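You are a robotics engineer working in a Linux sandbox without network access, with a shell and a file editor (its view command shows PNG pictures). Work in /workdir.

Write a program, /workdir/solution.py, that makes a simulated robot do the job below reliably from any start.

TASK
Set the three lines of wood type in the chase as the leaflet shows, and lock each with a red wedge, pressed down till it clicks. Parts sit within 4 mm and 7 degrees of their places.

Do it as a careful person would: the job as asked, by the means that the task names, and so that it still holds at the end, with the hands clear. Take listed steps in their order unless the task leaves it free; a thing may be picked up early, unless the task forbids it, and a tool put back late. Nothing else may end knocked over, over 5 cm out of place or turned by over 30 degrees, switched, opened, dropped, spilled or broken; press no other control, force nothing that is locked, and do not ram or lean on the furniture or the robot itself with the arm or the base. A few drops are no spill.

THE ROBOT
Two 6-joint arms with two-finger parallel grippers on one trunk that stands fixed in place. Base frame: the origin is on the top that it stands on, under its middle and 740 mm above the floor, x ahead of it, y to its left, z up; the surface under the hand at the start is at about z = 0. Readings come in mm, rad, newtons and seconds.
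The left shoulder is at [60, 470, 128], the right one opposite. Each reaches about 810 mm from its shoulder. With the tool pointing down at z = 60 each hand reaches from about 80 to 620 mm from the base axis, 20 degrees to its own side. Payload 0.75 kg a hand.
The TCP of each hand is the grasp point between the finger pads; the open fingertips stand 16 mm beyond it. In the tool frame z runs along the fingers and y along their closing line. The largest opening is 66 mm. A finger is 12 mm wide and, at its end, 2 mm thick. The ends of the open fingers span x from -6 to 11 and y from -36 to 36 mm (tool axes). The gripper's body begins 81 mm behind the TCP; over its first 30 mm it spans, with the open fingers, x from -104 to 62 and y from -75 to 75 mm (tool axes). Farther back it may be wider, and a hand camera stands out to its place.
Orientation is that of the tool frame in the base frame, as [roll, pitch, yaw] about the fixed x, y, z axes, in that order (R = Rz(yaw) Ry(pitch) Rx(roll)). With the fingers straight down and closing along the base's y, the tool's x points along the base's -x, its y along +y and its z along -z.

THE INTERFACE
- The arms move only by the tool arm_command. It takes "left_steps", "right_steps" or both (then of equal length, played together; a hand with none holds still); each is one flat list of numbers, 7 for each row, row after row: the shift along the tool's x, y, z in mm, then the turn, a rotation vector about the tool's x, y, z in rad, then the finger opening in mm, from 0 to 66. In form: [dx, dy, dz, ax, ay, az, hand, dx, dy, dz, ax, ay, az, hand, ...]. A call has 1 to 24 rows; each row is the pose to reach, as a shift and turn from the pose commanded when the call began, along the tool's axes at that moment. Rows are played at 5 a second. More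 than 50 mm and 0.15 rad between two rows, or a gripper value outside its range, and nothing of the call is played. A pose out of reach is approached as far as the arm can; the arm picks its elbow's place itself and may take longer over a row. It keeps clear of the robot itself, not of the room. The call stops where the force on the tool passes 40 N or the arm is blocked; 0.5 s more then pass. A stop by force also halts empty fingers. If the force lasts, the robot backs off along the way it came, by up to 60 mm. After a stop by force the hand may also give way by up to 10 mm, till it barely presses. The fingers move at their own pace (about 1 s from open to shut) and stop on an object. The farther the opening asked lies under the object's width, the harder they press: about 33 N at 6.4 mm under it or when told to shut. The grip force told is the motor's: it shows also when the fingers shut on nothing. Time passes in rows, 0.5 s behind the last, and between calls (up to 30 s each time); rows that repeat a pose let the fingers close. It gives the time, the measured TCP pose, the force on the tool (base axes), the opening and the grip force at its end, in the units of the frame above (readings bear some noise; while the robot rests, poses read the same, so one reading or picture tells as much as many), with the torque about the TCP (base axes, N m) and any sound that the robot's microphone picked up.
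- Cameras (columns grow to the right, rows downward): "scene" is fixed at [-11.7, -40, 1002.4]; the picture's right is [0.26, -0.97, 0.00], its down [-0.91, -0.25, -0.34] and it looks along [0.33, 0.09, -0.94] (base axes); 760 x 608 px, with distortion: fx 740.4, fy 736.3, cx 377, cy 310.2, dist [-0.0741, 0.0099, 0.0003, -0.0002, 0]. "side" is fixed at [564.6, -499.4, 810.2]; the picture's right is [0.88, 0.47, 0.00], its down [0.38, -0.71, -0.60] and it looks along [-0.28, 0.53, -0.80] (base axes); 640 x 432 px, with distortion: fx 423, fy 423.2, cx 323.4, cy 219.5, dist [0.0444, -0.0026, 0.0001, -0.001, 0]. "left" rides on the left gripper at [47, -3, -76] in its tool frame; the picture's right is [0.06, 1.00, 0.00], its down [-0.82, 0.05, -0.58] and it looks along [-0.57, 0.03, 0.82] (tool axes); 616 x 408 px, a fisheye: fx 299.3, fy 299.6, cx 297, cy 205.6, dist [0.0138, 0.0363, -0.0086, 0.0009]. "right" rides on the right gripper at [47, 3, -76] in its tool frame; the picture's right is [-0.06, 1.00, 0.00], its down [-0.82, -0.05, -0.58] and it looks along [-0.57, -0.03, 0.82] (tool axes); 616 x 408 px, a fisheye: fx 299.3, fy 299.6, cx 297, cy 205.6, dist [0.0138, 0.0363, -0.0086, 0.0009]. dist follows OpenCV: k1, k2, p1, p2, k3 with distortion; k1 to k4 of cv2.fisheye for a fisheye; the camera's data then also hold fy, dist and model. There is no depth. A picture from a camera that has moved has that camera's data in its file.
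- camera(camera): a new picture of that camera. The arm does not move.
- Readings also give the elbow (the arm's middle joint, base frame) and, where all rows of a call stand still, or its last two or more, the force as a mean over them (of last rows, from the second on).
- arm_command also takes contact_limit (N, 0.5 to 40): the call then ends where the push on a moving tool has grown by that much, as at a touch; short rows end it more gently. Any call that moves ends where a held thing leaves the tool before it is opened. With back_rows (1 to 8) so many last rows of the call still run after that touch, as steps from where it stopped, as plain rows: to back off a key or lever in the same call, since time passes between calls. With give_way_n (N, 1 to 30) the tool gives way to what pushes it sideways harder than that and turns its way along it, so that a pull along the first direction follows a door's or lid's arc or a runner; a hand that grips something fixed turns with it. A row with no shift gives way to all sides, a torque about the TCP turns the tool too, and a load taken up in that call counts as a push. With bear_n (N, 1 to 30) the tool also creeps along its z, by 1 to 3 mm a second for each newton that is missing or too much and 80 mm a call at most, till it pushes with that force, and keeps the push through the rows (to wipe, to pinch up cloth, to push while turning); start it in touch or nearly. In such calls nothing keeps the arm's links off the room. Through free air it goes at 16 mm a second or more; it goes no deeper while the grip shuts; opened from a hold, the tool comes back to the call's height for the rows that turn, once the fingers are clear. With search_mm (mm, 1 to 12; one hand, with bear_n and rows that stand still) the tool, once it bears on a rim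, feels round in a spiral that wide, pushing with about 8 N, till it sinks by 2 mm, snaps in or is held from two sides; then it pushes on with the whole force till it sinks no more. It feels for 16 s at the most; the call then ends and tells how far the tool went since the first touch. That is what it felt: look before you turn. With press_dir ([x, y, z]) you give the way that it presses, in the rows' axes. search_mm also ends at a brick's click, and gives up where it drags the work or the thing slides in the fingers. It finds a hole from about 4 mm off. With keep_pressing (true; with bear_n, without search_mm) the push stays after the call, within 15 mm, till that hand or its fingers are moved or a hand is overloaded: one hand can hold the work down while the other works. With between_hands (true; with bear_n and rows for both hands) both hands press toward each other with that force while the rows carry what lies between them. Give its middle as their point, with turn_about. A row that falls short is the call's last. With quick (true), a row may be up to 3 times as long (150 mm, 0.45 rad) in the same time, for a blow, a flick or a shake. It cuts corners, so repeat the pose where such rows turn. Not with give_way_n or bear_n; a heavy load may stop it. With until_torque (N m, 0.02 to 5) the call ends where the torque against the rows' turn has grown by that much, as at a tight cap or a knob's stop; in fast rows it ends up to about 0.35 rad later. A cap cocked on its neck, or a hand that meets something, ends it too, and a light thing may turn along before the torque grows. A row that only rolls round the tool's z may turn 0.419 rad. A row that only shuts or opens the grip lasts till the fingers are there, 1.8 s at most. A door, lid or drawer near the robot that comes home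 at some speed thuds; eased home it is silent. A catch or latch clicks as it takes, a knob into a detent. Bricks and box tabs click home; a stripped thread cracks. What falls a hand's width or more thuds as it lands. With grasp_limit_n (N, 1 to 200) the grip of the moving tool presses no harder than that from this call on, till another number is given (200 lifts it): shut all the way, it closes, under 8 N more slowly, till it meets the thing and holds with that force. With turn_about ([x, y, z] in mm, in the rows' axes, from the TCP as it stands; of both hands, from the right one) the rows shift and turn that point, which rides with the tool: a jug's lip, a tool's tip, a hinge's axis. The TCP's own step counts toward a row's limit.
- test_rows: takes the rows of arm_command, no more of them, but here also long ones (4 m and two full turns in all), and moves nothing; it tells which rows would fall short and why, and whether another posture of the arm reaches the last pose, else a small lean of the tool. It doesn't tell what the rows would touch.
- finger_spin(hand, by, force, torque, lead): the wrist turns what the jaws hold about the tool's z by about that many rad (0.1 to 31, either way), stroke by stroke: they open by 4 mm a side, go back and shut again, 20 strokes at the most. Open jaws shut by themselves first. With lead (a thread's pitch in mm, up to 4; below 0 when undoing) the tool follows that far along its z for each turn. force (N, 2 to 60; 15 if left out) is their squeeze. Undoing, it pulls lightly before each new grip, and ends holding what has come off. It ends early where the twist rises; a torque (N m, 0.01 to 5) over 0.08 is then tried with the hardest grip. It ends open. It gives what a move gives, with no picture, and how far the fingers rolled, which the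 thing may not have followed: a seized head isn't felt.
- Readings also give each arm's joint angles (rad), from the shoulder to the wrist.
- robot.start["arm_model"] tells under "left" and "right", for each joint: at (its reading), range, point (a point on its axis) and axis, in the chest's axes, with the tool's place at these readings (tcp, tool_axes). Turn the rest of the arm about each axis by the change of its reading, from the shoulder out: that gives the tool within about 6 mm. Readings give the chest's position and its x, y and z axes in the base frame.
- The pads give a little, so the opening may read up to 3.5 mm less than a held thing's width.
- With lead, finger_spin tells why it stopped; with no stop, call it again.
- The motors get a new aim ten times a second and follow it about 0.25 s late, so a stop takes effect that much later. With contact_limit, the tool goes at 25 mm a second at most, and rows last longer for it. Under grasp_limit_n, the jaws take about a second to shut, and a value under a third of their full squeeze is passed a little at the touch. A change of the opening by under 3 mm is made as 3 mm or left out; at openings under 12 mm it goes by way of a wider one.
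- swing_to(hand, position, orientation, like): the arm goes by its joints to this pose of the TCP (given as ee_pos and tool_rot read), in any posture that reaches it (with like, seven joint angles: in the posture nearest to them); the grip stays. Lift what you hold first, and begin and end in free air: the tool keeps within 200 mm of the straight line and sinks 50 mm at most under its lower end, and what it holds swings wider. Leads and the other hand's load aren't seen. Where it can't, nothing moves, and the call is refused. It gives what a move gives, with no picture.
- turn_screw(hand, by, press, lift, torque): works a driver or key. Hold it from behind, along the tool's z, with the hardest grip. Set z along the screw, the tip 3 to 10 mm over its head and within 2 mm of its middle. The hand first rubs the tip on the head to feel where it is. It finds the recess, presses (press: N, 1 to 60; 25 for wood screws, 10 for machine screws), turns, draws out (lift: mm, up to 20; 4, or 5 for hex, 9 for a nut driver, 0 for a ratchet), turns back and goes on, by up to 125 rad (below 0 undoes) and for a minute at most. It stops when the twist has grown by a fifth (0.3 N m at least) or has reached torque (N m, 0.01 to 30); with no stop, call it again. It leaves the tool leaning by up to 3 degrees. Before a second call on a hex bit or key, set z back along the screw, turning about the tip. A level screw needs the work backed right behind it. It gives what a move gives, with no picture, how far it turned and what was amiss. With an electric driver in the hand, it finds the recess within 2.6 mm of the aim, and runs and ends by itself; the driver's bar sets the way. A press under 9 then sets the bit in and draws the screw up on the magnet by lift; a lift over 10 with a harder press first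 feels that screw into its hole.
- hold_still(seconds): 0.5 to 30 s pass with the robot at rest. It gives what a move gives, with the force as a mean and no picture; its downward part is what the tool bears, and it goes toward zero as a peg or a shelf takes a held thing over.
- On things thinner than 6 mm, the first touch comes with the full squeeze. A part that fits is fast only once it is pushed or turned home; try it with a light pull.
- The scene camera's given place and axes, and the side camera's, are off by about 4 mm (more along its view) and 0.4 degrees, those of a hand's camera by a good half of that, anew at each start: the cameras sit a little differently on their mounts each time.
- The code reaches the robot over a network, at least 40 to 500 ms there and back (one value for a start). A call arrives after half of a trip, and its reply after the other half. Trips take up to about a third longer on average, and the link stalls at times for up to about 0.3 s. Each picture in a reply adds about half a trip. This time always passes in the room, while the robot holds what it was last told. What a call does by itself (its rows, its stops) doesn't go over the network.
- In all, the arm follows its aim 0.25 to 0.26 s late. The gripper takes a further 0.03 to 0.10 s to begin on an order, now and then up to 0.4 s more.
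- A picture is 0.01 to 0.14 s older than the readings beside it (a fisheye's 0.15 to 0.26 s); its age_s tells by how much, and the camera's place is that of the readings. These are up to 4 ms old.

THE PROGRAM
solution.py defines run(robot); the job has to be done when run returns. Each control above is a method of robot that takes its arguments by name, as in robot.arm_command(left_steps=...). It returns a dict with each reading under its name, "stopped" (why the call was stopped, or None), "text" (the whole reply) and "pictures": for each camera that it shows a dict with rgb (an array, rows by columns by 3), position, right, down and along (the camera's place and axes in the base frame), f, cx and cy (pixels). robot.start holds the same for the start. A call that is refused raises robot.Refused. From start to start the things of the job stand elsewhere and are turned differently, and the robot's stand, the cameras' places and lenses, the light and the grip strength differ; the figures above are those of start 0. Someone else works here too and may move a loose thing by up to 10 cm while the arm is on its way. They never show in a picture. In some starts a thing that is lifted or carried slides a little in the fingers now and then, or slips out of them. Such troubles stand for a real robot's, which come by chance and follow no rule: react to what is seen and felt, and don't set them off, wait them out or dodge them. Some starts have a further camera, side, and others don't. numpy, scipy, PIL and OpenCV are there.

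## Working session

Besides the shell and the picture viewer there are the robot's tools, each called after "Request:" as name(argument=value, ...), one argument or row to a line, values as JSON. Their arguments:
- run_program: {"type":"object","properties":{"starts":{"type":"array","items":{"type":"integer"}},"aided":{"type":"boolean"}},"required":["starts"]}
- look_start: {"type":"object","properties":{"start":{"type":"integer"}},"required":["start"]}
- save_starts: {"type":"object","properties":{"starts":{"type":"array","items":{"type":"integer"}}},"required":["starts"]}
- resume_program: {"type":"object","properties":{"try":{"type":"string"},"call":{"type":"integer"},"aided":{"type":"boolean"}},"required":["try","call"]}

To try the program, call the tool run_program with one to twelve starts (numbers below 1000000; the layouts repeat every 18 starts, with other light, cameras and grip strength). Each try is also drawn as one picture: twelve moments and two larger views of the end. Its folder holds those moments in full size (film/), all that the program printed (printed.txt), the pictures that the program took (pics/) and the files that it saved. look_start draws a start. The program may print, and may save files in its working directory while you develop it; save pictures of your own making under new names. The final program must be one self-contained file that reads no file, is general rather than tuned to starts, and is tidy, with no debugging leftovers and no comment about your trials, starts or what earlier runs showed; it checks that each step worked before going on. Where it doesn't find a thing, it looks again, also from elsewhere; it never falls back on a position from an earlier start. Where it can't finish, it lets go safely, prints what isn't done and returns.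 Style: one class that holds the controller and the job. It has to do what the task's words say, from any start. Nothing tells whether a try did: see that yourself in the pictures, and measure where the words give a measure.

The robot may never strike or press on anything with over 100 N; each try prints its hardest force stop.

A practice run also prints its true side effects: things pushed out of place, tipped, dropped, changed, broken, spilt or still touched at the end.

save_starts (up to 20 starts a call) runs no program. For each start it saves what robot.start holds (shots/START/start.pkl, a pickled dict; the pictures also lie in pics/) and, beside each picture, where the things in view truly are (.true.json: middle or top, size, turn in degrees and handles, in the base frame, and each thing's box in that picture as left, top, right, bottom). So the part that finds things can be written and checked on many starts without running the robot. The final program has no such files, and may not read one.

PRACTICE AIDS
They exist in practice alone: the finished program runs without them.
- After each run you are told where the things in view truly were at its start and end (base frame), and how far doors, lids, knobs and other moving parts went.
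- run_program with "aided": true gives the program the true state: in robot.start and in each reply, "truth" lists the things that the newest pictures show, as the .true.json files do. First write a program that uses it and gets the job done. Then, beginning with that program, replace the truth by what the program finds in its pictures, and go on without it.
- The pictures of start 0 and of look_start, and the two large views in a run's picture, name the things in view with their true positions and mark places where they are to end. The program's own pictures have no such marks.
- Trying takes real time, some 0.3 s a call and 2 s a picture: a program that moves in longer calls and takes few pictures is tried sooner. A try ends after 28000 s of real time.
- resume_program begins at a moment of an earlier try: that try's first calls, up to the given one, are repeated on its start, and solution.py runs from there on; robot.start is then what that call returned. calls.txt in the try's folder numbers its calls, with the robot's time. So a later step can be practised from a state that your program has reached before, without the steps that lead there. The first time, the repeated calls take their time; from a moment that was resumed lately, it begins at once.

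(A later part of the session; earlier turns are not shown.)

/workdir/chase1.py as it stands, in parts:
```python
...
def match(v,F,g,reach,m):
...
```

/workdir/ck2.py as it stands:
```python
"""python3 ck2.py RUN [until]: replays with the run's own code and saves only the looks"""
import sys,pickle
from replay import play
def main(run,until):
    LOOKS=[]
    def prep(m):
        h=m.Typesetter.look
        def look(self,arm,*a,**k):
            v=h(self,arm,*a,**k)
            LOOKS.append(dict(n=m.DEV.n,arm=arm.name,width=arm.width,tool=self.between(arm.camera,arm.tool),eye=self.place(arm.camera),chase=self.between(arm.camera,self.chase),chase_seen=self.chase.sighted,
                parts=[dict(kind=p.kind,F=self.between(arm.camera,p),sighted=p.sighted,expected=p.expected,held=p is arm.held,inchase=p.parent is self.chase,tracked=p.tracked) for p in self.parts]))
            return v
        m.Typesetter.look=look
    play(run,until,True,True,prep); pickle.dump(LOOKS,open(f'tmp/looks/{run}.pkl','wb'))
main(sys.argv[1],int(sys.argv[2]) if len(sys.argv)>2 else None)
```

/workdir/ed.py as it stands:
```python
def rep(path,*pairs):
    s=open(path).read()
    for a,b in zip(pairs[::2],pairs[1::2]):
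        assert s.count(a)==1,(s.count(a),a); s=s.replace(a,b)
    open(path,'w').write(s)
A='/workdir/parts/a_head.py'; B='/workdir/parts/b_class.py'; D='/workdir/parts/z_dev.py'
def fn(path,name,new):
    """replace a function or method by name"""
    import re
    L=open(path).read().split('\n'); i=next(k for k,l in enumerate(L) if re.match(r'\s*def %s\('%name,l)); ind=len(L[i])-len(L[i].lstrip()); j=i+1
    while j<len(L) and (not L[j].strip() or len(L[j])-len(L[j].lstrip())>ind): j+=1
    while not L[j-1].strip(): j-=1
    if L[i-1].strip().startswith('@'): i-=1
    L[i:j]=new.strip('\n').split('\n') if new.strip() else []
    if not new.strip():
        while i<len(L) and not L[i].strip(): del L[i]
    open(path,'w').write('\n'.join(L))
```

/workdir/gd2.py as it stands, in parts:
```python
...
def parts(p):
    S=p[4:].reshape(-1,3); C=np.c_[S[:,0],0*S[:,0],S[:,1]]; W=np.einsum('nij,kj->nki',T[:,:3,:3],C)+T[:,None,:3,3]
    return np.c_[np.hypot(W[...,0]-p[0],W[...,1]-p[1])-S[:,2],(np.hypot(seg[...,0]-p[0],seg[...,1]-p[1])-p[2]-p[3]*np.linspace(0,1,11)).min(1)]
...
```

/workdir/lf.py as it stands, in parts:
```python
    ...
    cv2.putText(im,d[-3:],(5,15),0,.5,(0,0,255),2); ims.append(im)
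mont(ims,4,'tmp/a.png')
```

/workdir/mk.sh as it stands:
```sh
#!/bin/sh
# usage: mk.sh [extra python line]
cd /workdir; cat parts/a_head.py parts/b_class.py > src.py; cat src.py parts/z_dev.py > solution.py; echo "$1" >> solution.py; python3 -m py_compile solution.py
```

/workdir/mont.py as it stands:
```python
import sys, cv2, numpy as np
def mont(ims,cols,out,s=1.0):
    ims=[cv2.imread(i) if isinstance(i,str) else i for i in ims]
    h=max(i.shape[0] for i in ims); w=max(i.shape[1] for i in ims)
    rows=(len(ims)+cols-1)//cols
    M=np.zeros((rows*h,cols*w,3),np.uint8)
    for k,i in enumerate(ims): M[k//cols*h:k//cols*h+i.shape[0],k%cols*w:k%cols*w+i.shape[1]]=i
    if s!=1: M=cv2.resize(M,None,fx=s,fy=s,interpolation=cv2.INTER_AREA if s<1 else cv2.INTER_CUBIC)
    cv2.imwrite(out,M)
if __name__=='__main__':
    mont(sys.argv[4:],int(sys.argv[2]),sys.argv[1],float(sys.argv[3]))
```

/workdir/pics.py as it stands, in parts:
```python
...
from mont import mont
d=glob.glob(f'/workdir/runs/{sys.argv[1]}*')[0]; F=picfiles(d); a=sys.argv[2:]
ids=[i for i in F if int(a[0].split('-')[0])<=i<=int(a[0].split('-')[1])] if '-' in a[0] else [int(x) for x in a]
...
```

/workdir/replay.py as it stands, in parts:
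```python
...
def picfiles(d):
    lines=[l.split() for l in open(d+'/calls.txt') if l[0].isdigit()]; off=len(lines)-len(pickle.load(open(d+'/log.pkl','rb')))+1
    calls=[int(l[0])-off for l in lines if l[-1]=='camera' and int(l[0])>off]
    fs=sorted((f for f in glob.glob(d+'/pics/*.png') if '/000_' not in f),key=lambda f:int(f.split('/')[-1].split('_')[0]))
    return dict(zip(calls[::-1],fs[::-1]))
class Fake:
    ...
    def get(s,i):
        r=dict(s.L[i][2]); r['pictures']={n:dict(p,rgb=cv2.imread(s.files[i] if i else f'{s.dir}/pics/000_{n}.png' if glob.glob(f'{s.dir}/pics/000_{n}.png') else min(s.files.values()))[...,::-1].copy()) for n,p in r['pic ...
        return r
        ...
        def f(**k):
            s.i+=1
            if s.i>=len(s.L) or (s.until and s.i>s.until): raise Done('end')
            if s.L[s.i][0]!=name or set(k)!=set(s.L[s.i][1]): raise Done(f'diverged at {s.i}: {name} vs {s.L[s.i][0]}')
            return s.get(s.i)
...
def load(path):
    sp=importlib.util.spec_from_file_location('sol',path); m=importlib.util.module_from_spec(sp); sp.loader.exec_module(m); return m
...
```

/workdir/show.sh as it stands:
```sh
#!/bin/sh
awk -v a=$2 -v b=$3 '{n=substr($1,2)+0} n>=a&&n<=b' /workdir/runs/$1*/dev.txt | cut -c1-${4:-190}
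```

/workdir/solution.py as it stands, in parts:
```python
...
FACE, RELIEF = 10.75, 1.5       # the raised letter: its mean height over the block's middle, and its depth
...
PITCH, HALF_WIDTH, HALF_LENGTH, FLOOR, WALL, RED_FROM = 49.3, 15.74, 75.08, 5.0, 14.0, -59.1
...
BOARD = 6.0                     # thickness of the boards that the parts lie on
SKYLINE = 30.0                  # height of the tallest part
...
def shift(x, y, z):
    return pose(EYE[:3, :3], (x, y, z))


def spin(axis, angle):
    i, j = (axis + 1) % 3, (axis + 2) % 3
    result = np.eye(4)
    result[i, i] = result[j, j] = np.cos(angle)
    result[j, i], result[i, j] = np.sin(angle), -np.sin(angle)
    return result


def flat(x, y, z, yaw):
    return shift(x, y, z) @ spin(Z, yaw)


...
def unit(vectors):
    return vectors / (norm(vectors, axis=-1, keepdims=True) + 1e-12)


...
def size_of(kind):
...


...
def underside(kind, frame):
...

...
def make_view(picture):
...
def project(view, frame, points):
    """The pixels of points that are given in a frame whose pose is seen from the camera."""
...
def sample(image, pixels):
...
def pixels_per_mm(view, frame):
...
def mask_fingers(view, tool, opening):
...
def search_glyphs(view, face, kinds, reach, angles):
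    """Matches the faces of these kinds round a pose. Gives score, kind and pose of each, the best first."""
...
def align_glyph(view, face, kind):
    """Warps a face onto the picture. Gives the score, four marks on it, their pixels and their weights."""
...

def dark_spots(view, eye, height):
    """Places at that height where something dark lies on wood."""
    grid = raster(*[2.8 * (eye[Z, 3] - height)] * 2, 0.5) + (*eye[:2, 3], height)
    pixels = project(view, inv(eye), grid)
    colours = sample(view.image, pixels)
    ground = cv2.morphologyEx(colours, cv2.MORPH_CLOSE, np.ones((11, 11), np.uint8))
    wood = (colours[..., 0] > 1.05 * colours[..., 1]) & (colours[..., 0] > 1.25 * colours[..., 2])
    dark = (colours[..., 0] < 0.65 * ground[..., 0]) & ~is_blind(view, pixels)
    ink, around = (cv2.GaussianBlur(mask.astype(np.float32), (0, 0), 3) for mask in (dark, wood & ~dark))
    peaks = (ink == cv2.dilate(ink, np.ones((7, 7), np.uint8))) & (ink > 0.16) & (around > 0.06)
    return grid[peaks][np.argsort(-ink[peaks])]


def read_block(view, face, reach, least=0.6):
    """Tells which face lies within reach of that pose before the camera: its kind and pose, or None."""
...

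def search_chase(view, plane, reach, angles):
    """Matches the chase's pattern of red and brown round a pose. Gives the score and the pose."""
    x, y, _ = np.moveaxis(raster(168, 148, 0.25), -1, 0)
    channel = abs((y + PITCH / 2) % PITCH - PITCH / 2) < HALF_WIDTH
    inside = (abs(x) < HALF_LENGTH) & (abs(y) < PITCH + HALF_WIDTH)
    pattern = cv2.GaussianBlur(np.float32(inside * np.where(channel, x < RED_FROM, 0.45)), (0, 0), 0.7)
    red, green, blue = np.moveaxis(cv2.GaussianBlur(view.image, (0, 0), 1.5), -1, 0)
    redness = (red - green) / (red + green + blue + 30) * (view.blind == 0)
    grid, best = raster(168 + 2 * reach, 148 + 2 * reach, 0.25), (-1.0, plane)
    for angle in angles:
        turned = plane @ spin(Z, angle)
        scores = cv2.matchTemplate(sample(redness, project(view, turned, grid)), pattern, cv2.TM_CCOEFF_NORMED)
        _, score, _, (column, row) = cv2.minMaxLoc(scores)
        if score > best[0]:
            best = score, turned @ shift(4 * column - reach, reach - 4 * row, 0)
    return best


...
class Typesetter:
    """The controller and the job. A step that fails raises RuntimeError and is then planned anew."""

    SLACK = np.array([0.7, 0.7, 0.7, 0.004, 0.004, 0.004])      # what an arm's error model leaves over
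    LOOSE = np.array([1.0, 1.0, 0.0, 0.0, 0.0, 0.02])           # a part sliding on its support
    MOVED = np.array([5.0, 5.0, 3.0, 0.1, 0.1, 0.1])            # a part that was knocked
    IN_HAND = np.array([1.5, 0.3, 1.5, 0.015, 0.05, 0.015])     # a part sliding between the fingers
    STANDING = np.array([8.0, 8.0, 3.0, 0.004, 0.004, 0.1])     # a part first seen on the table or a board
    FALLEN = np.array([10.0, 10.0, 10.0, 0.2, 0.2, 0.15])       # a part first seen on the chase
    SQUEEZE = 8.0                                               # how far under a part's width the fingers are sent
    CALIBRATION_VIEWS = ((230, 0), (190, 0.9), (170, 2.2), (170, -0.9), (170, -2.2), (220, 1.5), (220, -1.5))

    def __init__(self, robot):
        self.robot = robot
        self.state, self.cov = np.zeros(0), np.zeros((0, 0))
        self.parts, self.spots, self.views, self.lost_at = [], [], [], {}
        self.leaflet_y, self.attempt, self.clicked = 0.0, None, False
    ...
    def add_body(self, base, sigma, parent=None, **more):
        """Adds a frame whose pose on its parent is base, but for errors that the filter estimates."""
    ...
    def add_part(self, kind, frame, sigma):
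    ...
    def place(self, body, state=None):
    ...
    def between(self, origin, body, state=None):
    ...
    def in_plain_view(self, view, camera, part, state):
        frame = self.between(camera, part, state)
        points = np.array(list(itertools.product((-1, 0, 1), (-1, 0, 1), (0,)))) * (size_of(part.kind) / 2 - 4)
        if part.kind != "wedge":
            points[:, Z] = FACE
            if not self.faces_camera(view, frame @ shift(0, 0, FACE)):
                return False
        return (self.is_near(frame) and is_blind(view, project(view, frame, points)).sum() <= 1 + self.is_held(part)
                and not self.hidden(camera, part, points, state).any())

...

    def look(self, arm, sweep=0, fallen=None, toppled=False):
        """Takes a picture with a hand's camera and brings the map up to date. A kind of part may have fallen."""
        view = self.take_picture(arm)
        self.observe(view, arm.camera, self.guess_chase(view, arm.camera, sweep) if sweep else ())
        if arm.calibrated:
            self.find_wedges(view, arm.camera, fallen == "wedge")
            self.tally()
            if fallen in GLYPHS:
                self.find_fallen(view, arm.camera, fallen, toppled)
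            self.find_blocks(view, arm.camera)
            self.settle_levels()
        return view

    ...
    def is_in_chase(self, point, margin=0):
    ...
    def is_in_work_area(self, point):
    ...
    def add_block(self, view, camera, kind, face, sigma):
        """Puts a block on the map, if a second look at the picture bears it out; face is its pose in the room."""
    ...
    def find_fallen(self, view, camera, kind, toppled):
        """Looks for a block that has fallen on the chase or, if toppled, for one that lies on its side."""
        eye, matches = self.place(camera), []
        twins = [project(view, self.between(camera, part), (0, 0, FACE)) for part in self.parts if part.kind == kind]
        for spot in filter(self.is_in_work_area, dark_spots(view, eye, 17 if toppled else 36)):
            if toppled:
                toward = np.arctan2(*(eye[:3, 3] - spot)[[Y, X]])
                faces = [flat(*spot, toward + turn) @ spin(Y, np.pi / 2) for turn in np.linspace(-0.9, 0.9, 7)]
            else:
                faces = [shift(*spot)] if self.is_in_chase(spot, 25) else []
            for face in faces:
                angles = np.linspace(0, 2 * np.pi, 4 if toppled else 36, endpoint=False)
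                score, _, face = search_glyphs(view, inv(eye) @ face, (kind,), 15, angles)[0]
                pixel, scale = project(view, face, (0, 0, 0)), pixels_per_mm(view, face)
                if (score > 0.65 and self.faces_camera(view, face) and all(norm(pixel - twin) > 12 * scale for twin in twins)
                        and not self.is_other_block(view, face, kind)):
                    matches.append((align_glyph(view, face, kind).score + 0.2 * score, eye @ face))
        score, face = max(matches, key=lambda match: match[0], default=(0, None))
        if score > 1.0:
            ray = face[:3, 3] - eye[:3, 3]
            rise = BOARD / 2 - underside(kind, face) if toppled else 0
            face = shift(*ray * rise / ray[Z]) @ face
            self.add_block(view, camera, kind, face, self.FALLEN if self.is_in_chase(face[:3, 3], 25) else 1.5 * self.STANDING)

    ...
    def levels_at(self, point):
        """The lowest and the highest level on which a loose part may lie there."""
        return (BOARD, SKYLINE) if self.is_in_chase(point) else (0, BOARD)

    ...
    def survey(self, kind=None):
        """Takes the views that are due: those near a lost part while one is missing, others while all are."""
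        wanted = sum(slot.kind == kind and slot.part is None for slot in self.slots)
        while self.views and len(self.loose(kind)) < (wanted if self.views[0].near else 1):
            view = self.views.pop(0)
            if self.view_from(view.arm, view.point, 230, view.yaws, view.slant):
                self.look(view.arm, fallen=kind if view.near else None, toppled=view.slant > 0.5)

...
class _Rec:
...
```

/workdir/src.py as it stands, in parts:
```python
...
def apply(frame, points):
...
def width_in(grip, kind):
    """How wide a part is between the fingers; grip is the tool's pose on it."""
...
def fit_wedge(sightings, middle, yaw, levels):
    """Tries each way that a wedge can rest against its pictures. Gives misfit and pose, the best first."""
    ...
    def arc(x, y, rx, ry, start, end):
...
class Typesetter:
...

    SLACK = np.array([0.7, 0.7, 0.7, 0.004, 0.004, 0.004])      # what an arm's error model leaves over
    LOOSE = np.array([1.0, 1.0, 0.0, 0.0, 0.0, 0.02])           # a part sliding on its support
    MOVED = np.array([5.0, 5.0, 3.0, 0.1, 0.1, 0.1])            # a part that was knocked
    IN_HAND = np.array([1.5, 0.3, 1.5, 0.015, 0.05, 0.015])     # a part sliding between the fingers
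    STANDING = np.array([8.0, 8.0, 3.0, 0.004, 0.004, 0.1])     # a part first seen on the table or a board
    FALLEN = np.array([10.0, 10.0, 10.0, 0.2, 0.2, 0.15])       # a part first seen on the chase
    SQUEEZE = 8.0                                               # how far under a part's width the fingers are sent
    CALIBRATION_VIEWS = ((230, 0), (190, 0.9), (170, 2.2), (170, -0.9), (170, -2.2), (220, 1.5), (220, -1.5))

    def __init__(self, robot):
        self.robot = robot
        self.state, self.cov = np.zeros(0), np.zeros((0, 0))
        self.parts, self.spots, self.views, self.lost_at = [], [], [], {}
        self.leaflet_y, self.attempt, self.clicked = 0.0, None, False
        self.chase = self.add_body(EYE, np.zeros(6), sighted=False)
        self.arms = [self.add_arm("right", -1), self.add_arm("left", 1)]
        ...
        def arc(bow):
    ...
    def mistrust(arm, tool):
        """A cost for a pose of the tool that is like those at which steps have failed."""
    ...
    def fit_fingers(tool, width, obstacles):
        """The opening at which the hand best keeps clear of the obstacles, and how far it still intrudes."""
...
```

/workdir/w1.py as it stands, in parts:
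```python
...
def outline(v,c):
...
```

```bash
cd /workdir && cat > tmp/e43.py <<'EOF'
from ed import *
rep(A,'''    wood = (colours[..., 0] > 1.05 * colours[..., 1]) & (colours[..., 0] > 1.25 * colours[..., 2])
''','',
'''for mask in (dark, wood & ~dark))''','''for mask in (dark, is_wood(colours) & ~dark))''',
'''def dark_spots(view, eye, height):''','''def is_wood(colours):
    return (colours[..., 0] > 1.05 * colours[..., 1]) & (colours[..., 0] > 1.25 * colours[..., 2])


def faces_camera(view, face):
    return -unit(face[:3, 3]) @ face[:3, Z] > 0.45 and pixels_per_mm(view, face) > 0.8


def dark_spots(view, eye, height):''',
'''def search_chase(view, plane, reach, angles):''','''def read_fallen(view, eye, spot, kind):
    """Matches one face at every slant near a spot. Gives the best score and the face's pose in the room."""
    best = 0, None
    flanks = np.array(list(itertools.product((-0.4, 0, 0.4), (-0.4, 0, 0.4), (-0.5, -0.85)))) * size_of(kind)
    for slant, count in ((0, 1), (25, 6), (50, 10), (70, 12), (90, 16)):
        for turn in np.arange(count) * 2 * np.pi / count:
            face = inv(eye) @ flat(*spot, turn) @ spin(Y, np.radians(slant))
            if faces_camera(view, face):
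                score, _, face = search_glyphs(view, face, (kind,), 14, np.arange(24) * np.pi / 12)[0]
                if score > 0.7:
                    wood = is_wood(sample(view.image, project(view, face, flanks))).mean()
                    score = align_glyph(view, face, kind).score + 0.3 * score + 0.2 * wood + 0.04 * (slant % 90 == 0)
                    best = max(best, (score, eye @ face), key=lambda match: match[0])
    return best


def search_chase(view, plane, reach, angles):''')
fn(B,'faces_camera','')
fn(B,'is_other_block','')
rep(B,'if not self.faces_camera(view, frame @ shift(0, 0, FACE)):','if not faces_camera(view, frame @ shift(0, 0, FACE)):',
'def look(self, arm, sweep=0, fallen=None, toppled=False):','def look(self, arm, sweep=0, fallen=None):',
'self.find_fallen(view, arm.camera, fallen, toppled)','self.find_fallen(view, arm.camera, fallen)',
'self.look(view.arm, fallen=kind if view.near else None, toppled=view.slant > 0.5)','self.look(view.arm, fallen=kind if view.near else None)',
'FALLEN = np.array([10.0, 10.0, 10.0, 0.2, 0.2, 0.15])       # a part first seen on the chase','FALLEN = np.array([10.0, 10.0, 10.0, 0.2, 0.2, 0.15])       # a part first seen after a fall')
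fn(B,'find_fallen','''
    def find_fallen(self, view, camera, kind):
        """Looks for a block that may lie on the chase, on its side or aslant."""
        def is_new(point):
            pixel = project(view, inv(eye), point)
            return self.is_in_work_area(point) and all(norm(pixel - other) > radius for other, radius in taken)

        eye, taken = self.place(camera), []
        for part in self.parts:
            if part.sighted or part.kind == kind:
                face = self.between(camera, part) @ shift(0, 0, FACE)
                taken.append((project(view, face, (0, 0, 0)), size_of(part.kind)[X] / 2 * pixels_per_mm(view, face)))
        matches = [read_fallen(view, eye, spot, kind) for spot in filter(is_new, dark_spots(view, eye, 25))]
        for score, face in sorted(matches, key=lambda match: -match[0]):
            if score > 1.25 and is_new(face[:3, 3]) and (read_block(view, inv(eye) @ face, 5) or (kind,))[0] == kind:
                ray = face[:3, 3] - eye[:3, 3]
                rise = np.mean(self.levels_at(face[:3, 3])) - underside(kind, face @ shift(0, 0, -FACE))
                return self.add_block(view, camera, kind, shift(*ray * rise / ray[Z]) @ face, self.FALLEN)
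''')
rep(B,'''        return (BOARD, SKYLINE) if self.is_in_chase(point) else (0, BOARD)''','''        return (FLOOR, SKYLINE - 5) if self.is_in_chase(point) else (0, BOARD)''')
EOF
PYTHONPATH=. python3 tmp/e43.py && ./mk.sh "" && cat > ff.py <<'EOF'
"""python3 ff.py RUN KIND a-b : find_fallen of the current code on the logged looks"""
import sys,pickle,time,numpy as np,types
from numpy.linalg import inv,norm
from replay import Fake,load
m=load('/workdir/solution.py'); run,kind,rng=sys.argv[1:4]; a,b=map(int,rng.split('-')); f=Fake(run)
for L in pickle.load(open(f'tmp/looks/{run}.pkl','rb')):
    if not a<=L['n']<=b: continue
    v=m.make_view(f.get(L['n'])['pictures'][L['arm']]); m.mask_fingers(v,L['tool'],L['width']); job=m.Typesetter(m._Rec(f)); eye=L['eye']
    cam=job.add_body(eye,np.zeros(6)); job.chase.base=eye@L['chase']
    for p in L['parts']:
        if p['kind']==kind and not p['inchase'] and len(sys.argv)>4 and norm((eye@p['F'])[:2,3]-eval(sys.argv[4]))<40: continue
        job.add_part(p['kind'],eye@p['F'],np.zeros(6)).sighted=p['sighted']
    n=len(job.parts); t=time.time(); rf=m.read_fallen; S=[]
    def g(*a): r=rf(*a); S.append(round(r[0],2)); return r
    m.read_fallen=g; job.find_fallen(v,cam,kind); m.read_fallen=rf
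    print(L['n'],'%.1fs'%(time.time()-t),len(S),sorted(S)[-2:],*[(job.place(p)[:3,3],job.place(p)[:3,2]*10,job.place(p)[:3,1]*10) for p in job.parts[n:]])
EOF
(python3 ck2.py 017_start128 135 & python3 ck2.py 017_start149 530; wait) | tail -2; python3 ff.py 017_start128 E 103-135 "(315,88)" | sed 's/array//g'; python3 ff.py 017_start149 E 487-530 | sed 's/array//g'
```

```text
end
end
105 0.7s 14 [0, np.float64(1.38)] (([305.9,  93.6,  18.2]), ([ 3.2, -4.7,  8.2]), ([-4.7,  6.8,  5.7]))
107 1.0s 18 [0, np.float64(1.39)] (([305. ,  93.8,  19.1]), ([ 3.3, -4.7,  8.2]), ([-4.6,  6.8,  5.8]))
109 0.5s 10 [0, 0]
111 0.6s 11 [0, np.float64(1.39)]
115 1.3s 19 [0, np.float64(1.38)] (([304.2,  93.1,  23.9]), ([ 3.8, -4.2,  8.2]), ([-4.2,  7.1,  5.6]))
118 1.2s 15 [0, np.float64(1.41)]
121 1.1s 11 [0, np.float64(1.34)] (([303.4,  90.5,  27. ]), ([ 3.2, -5.4,  7.8]), ([-4.1,  6.6,  6.3]))
125 1.8s 18 [np.float64(1.33), np.float64(1.37)] (([307.7,  95. ,  25.4]), ([ 3.5, -4.5,  8.3]), ([-4.8,  6.7,  5.6]))
127 0.7s 7 [0, 0]
130 1.0s 10 [0, np.float64(1.33)]
133 0.3s 3 [0, 0]
491 1.5s 19 [0, 0]
493 1.4s 17 [0, 0]
495 1.3s 22 [0, 0]
499 4.5s 77 [0, np.float64(1.45)]
502 1.6s 20 [0, np.float64(1.4)]
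504 1.4s 17 [0, 0]
506 1.7s 20 [0, np.float64(1.41)]
509 6.4s 103 [0, np.float64(1.37)] (([ 360.6, -211.9,   16.5]), ([-4.1,  8.8,  2.5]), ([-9.1, -4. , -0.8]))
512 1.7s 19 [0, np.float64(1.43)]
514 1.9s 20 [0, np.float64(1.46)]
517 1.9s 23 [np.float64(1.4), np.float64(1.45)]
522 2.9s 36 [0, 0]
527 1.5s 17 [0, np.float64(1.28)] (([ 363.4, -211.4,   16.6]), ([-4.4,  8.4,  3.1]), ([-8.9, -4.5, -0.4]))
530 2.0s 23 [0, np.float64(1.36)]
```

```bash
cd /workdir && cat > pc.py <<'EOF'
"""python3 pc.py RUN ids: small crops of the program's pictures"""
import sys,cv2,glob
from mont import mont
from replay import picfiles
F=picfiles(glob.glob(f'runs/{sys.argv[1]}*')[0]); ims=[]
for i in sys.argv[2:]:
    i=min(F,key=lambda k:abs(k-int(i))); im=cv2.imread(F[i])[:260,70:540].copy(); cv2.putText(im,'%d'%i,(5,20),0,.7,(0,255,255),2); ims.append(im)
mont(ims,2 if len(ims)<5 else 3,'tmp/a.png')
EOF
python3 pc.py 017_start149 491 493 509 512
```

```text
(no output)
```

View /workdir/tmp/a.png

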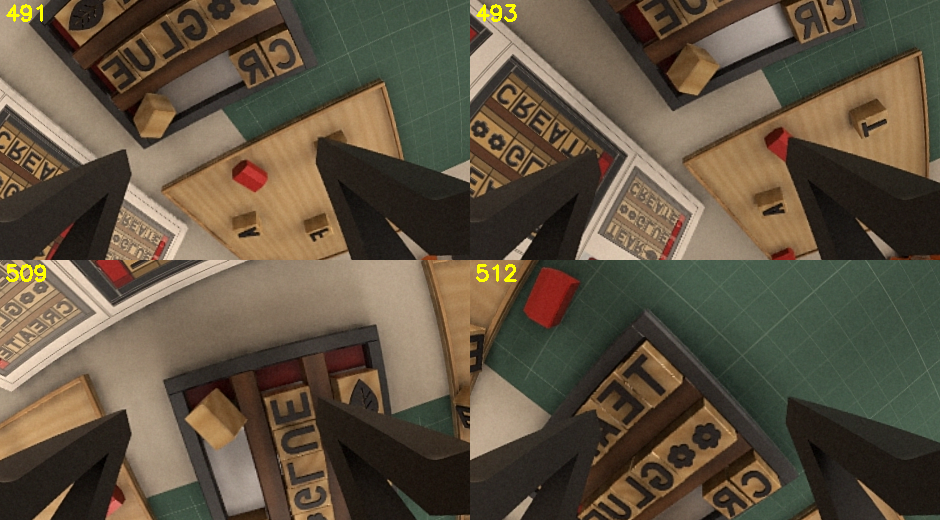

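```bash
cd /workdir && ./show.sh 017_start149 266 303 175; grep -A14 "FAULT slide" runs/017_start129/dev.txt | grep -E "FAULT|hand|placed" | cut -c1-170
```

```text
[266 636s]     look l chase fRGl miss:w dtool [-0.3 -0.1 -0.9 -0.  -0.1 -0. ] 
[266 636s]   placed G [-0.2  0.1  0.2  0.4  0.1  1. ] True chase [364.6 -57.1] 175.6
[266 636s] FILL 2 L
[266 636s]   pick left L [329. 170.  18.] up 1.0 lean 20
[267 642s]     travel l [323. 165.  58.] err [-0.6  0.4 -0.2]
[268 642s]     look l  ELTwR miss: dtool [-0.  -0.5 -0.6  0.   0.1  0. ] 
[269 646s]     move  err [-0.4  0.5  0.5] F [ 2.  -1.   2.3] w 41.9
[270 648s]   held w 28.8 [ 0.4 -0.   0.2  0.   0.3  0. ]
[270 648s]   FAULT slide L
[272 654s]     travel l [364. -57.  62.] err [ 0.6  0.3 -0.3]
[273 654s]     look l chase fLwGl miss:E dtool [ 0.8 -0.3 -0.3 -0.  -0.2  0.2] ('hand', array([-0.4, -0. , -0.6, -0.1, -1.3,  0.7]))
[274 657s]     move  err [ 0.4 -0.3 -1.7] F [ 1.2 -2.2  2.9] w 28.8
[275 657s]     look l chase fLGl miss: dtool [ 0.4  0.  -0.1  0.1  0.   0. ] ('hand', array([ 0.1, -0. , -0.4, -0.2, -0.8, -0. ]))
[276 659s]     move  err [-0.1 -1.3 -0.7] F [ 1.5 -3.3  1.4] w 28.8
[277 660s]     move  err [ 0.6 -0.5  1.5] F [  4.2 -10.1  -2.3] w 28.8
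[278 662s]     move T err [0.9 0.  0.5] F [ 0.2 -0.9  3.4] w 28.8
[279 664s]     move T err [-0.9 -0.6  1.5] F [  5.1 -12.5  -2.1] w 28.8
[282 668s]     move  err [-0.   1.   1.1] F [ 0.3  0.5 -3.9] w 37.8
[283 668s]    forget E [ 435. -246.   23.]
[283 668s]     look l chase fLGl miss:w dtool [ 0.3 -0.  -0.4  0.1 -0.1  0.1] 
[283 668s]   placed L [-5.8 -0.2  0.7  0.  -0.2 -0. ] True chase [364.3 -57.1] 175.7
[283 668s]    XX advance the L did not come to sit in its place
[283 668s]   pick right L [372. -57.  17.] up 1.0 lean 0
[285 679s]     travel l [200. 430. 250.] err [ 1.7  1.  -0.4]
[287 690s]     travel r [369. -57.  58.] err [-1.   0.6 -1. ]
[288 690s]    forget wedge [390. 100.  13.]
[288 690s]     look r chase fLGl miss: dtool [-0.3  0.6 -0.4  0.1  0.1 -0.1] 
[289 692s]     move  err [-1.2  0.  -0.4] F [1.9 2.3 2.6] w 41.9
[290 694s]   held w 28.8 [ 1.1  0.   0.9  0.  -0.1  0. ]
[291 699s]     travel r [368. -57.  66.] err [ 0.3 -0.4 -1.4]
[292 699s]     look r chase fRLlw miss: dtool [-0.1 -0.   0.  -0.   0.1  0.1] ('hand', array([-0.3, -0. , -0.6,  0.7,  2.4,  0.2]))
[293 702s]     move  err [ 0.3  0.  -0.7] F [1.9 2.4 2.6] w 28.8
[294 702s]     look r chase fLl miss: dtool [-0.1 -0.2 -0.1  0.   0.  -0.1] ('hand', array([-0.1,  0.1, -0. ,  0.4,  0.8,  0.2]))
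[295 704s]     move  err [ 0.2  0.  -0.9] F [1.4 2.9 1.8] w 28.8
[296 705s]     move T err [-0.3  0.8  0.3] F [1.7 3.  2.2] w 28.8
[297 707s]     move T err [-3.   0.9  1.2] F [ 8.1  8.9 -1.5] w 28.8
[300 711s]     move  err [-0.4 -1.4  1.2] F [-0.3 -0.6 -4.1] w 37.8
[301 711s]     look r chase fRLGlw miss: dtool [ 0.1  0.2 -0.  -0.  -0.1 -0.1] 
[301 711s]   placed L [-0.6  0.8 -0.1  0.3  0.6  0. ] True chase [364.4 -56.7] 175.6
[301 711s] FILL 2 U
[301 711s]   pick right U [ 511. -265.   17.] up 1.0 lean 0
[303 719s]     travel r [ 510. -262.   58.] err [ 0.3 -0.6  1.9]
[286 636s]   FAULT slide G
[289 644s]     look r chase ATGEf miss: dtool [-0.3  0.5 -0.5 -0.1 -0.1  0.1] ('hand', array([ 5.6, -0.1, -3. , -0.1,  4.7,  0.4]))
[291 647s]     look r chase ATwGE miss: dtool [-0.4  0.2 -0.2 -0.1 -0.   0. ] ('hand', array([ 0.3, -0. ,  0.4, -0.1,  0. ,  0.2]))
[298 656s]   placed G [-1.8  0.3  0.5 -0.6 -0.2  1. ] True chase [393.5 -67.7] -85.9
[526 1162s]   FAULT slide wedge
[529 1171s]     look l  w miss: dtool [ 0. -0.  0. -0.  0.  0.] ('hand', array([ 4.8, -0. ,  0.1, -0. ,  9.2, -0. ]))
[545 1214s]     look l chase lEwEUA miss:T dtool [ 0.  -0.1 -0.5  0.   0.1 -0.1] ('hand', array([ 1.4, -0. ,  1.8, -0. , -5.4, -0.2]))
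```

```bash
cd /workdir && cp src.py tmp/src_v5.py && awk 'length>120{print FILENAME":"FNR": "$0}' parts/a_head.py parts/b_class.py; python3 -m pyflakes src.py 2>&1 | head
```

```text
parts/b_class.py:431:                 misfit, frame = fit_wedge([(view, eye, outline.pixels)], middle, np.arctan2(-x, y), self.levels_at(middle))[0]
parts/b_class.py:561:         bow = min(((0, 0), (-0.05, 0), (-0.12, 0.05), (-0.25, 0.15), (-0.25, 0.3), (-0.45, 0.4), (0, -0.1), (0.15, -0.3)),
parts/b_class.py:634:                 clouds.append(apply(upright, square * (abs(inv(upright)[:3, :3] @ frame[:3, :3]) @ size_of(other.kind) / 2)))
parts/b_class.py:676:                     cost += sum(0.3 * self.fit_fingers(tool, width_in(grip, kind), obstacles)[1] + self.mistrust(arm, tool)
parts/b_class.py:1042:             parts = [min(parts, key=lambda part: (not part.tracked, part.seen < 2, norm(self.place(part)[:3, 3] - goal)))]
python3.13: No module named pyflakes
```

```bash
cd /workdir && cat > tmp/e44.py <<'EOF'
from ed import *
rep(B,'''                misfit, frame = fit_wedge([(view, eye, outline.pixels)], middle, np.arctan2(-x, y), self.levels_at(middle))[0]
''','''                sightings = [(view, eye, outline.pixels)]
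                misfit, frame = fit_wedge(sightings, middle, np.arctan2(-x, y), self.levels_at(middle))[0]
''',
'''        bow = min(((0, 0), (-0.05, 0), (-0.12, 0.05), (-0.25, 0.15), (-0.25, 0.3), (-0.45, 0.4), (0, -0.1), (0.15, -0.3)),
                  key=lambda bow: 10 * norm(bow) + sum(map(risk, arc(bow)[1:-1])))
''','''        bow = min(self.BOWS, key=lambda bow: 10 * norm(bow) + sum(map(risk, arc(bow)[1:-1])))
''',
'''    CALIBRATION_VIEWS =''','''
    # How far a path may bow at the shoulder and the elbow; distance and turn of each view for calibration.
    BOWS = ((0, 0), (-0.05, 0), (-0.12, 0.05), (-0.25, 0.15), (-0.25, 0.3), (-0.45, 0.4), (0, -0.1), (0.15, -0.3))
    CALIBRATION_VIEWS =''',
'''                clouds.append(apply(upright, square * (abs(inv(upright)[:3, :3] @ frame[:3, :3]) @ size_of(other.kind) / 2)))
''','''                extent = abs(inv(upright)[:3, :3] @ frame[:3, :3]) @ size_of(other.kind)
                clouds.append(apply(upright, square * extent / 2))
''',
'''                    cost += sum(0.3 * self.fit_fingers(tool, width_in(grip, kind), obstacles)[1] + self.mistrust(arm, tool)
                                for tool in (start @ grip, goal @ grip))
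''','''                    for tool in (start @ grip, goal @ grip):
                        intrusion = self.fit_fingers(tool, width_in(grip, kind), obstacles)[1]
                        cost += 0.3 * intrusion + self.mistrust(arm, tool)
''',
'''            parts = [min(parts, key=lambda part: (not part.tracked, part.seen < 2, norm(self.place(part)[:3, 3] - goal)))]
''','''            parts.sort(key=lambda part: (not part.tracked, part.seen < 2, norm(self.place(part)[:3, 3] - goal)))
            parts = parts[:1]
''')
EOF
PYTHONPATH=. python3 tmp/e44.py && ./mk.sh "" && cp src.py tmp/src_v5.py
```

```text
(no output)
```

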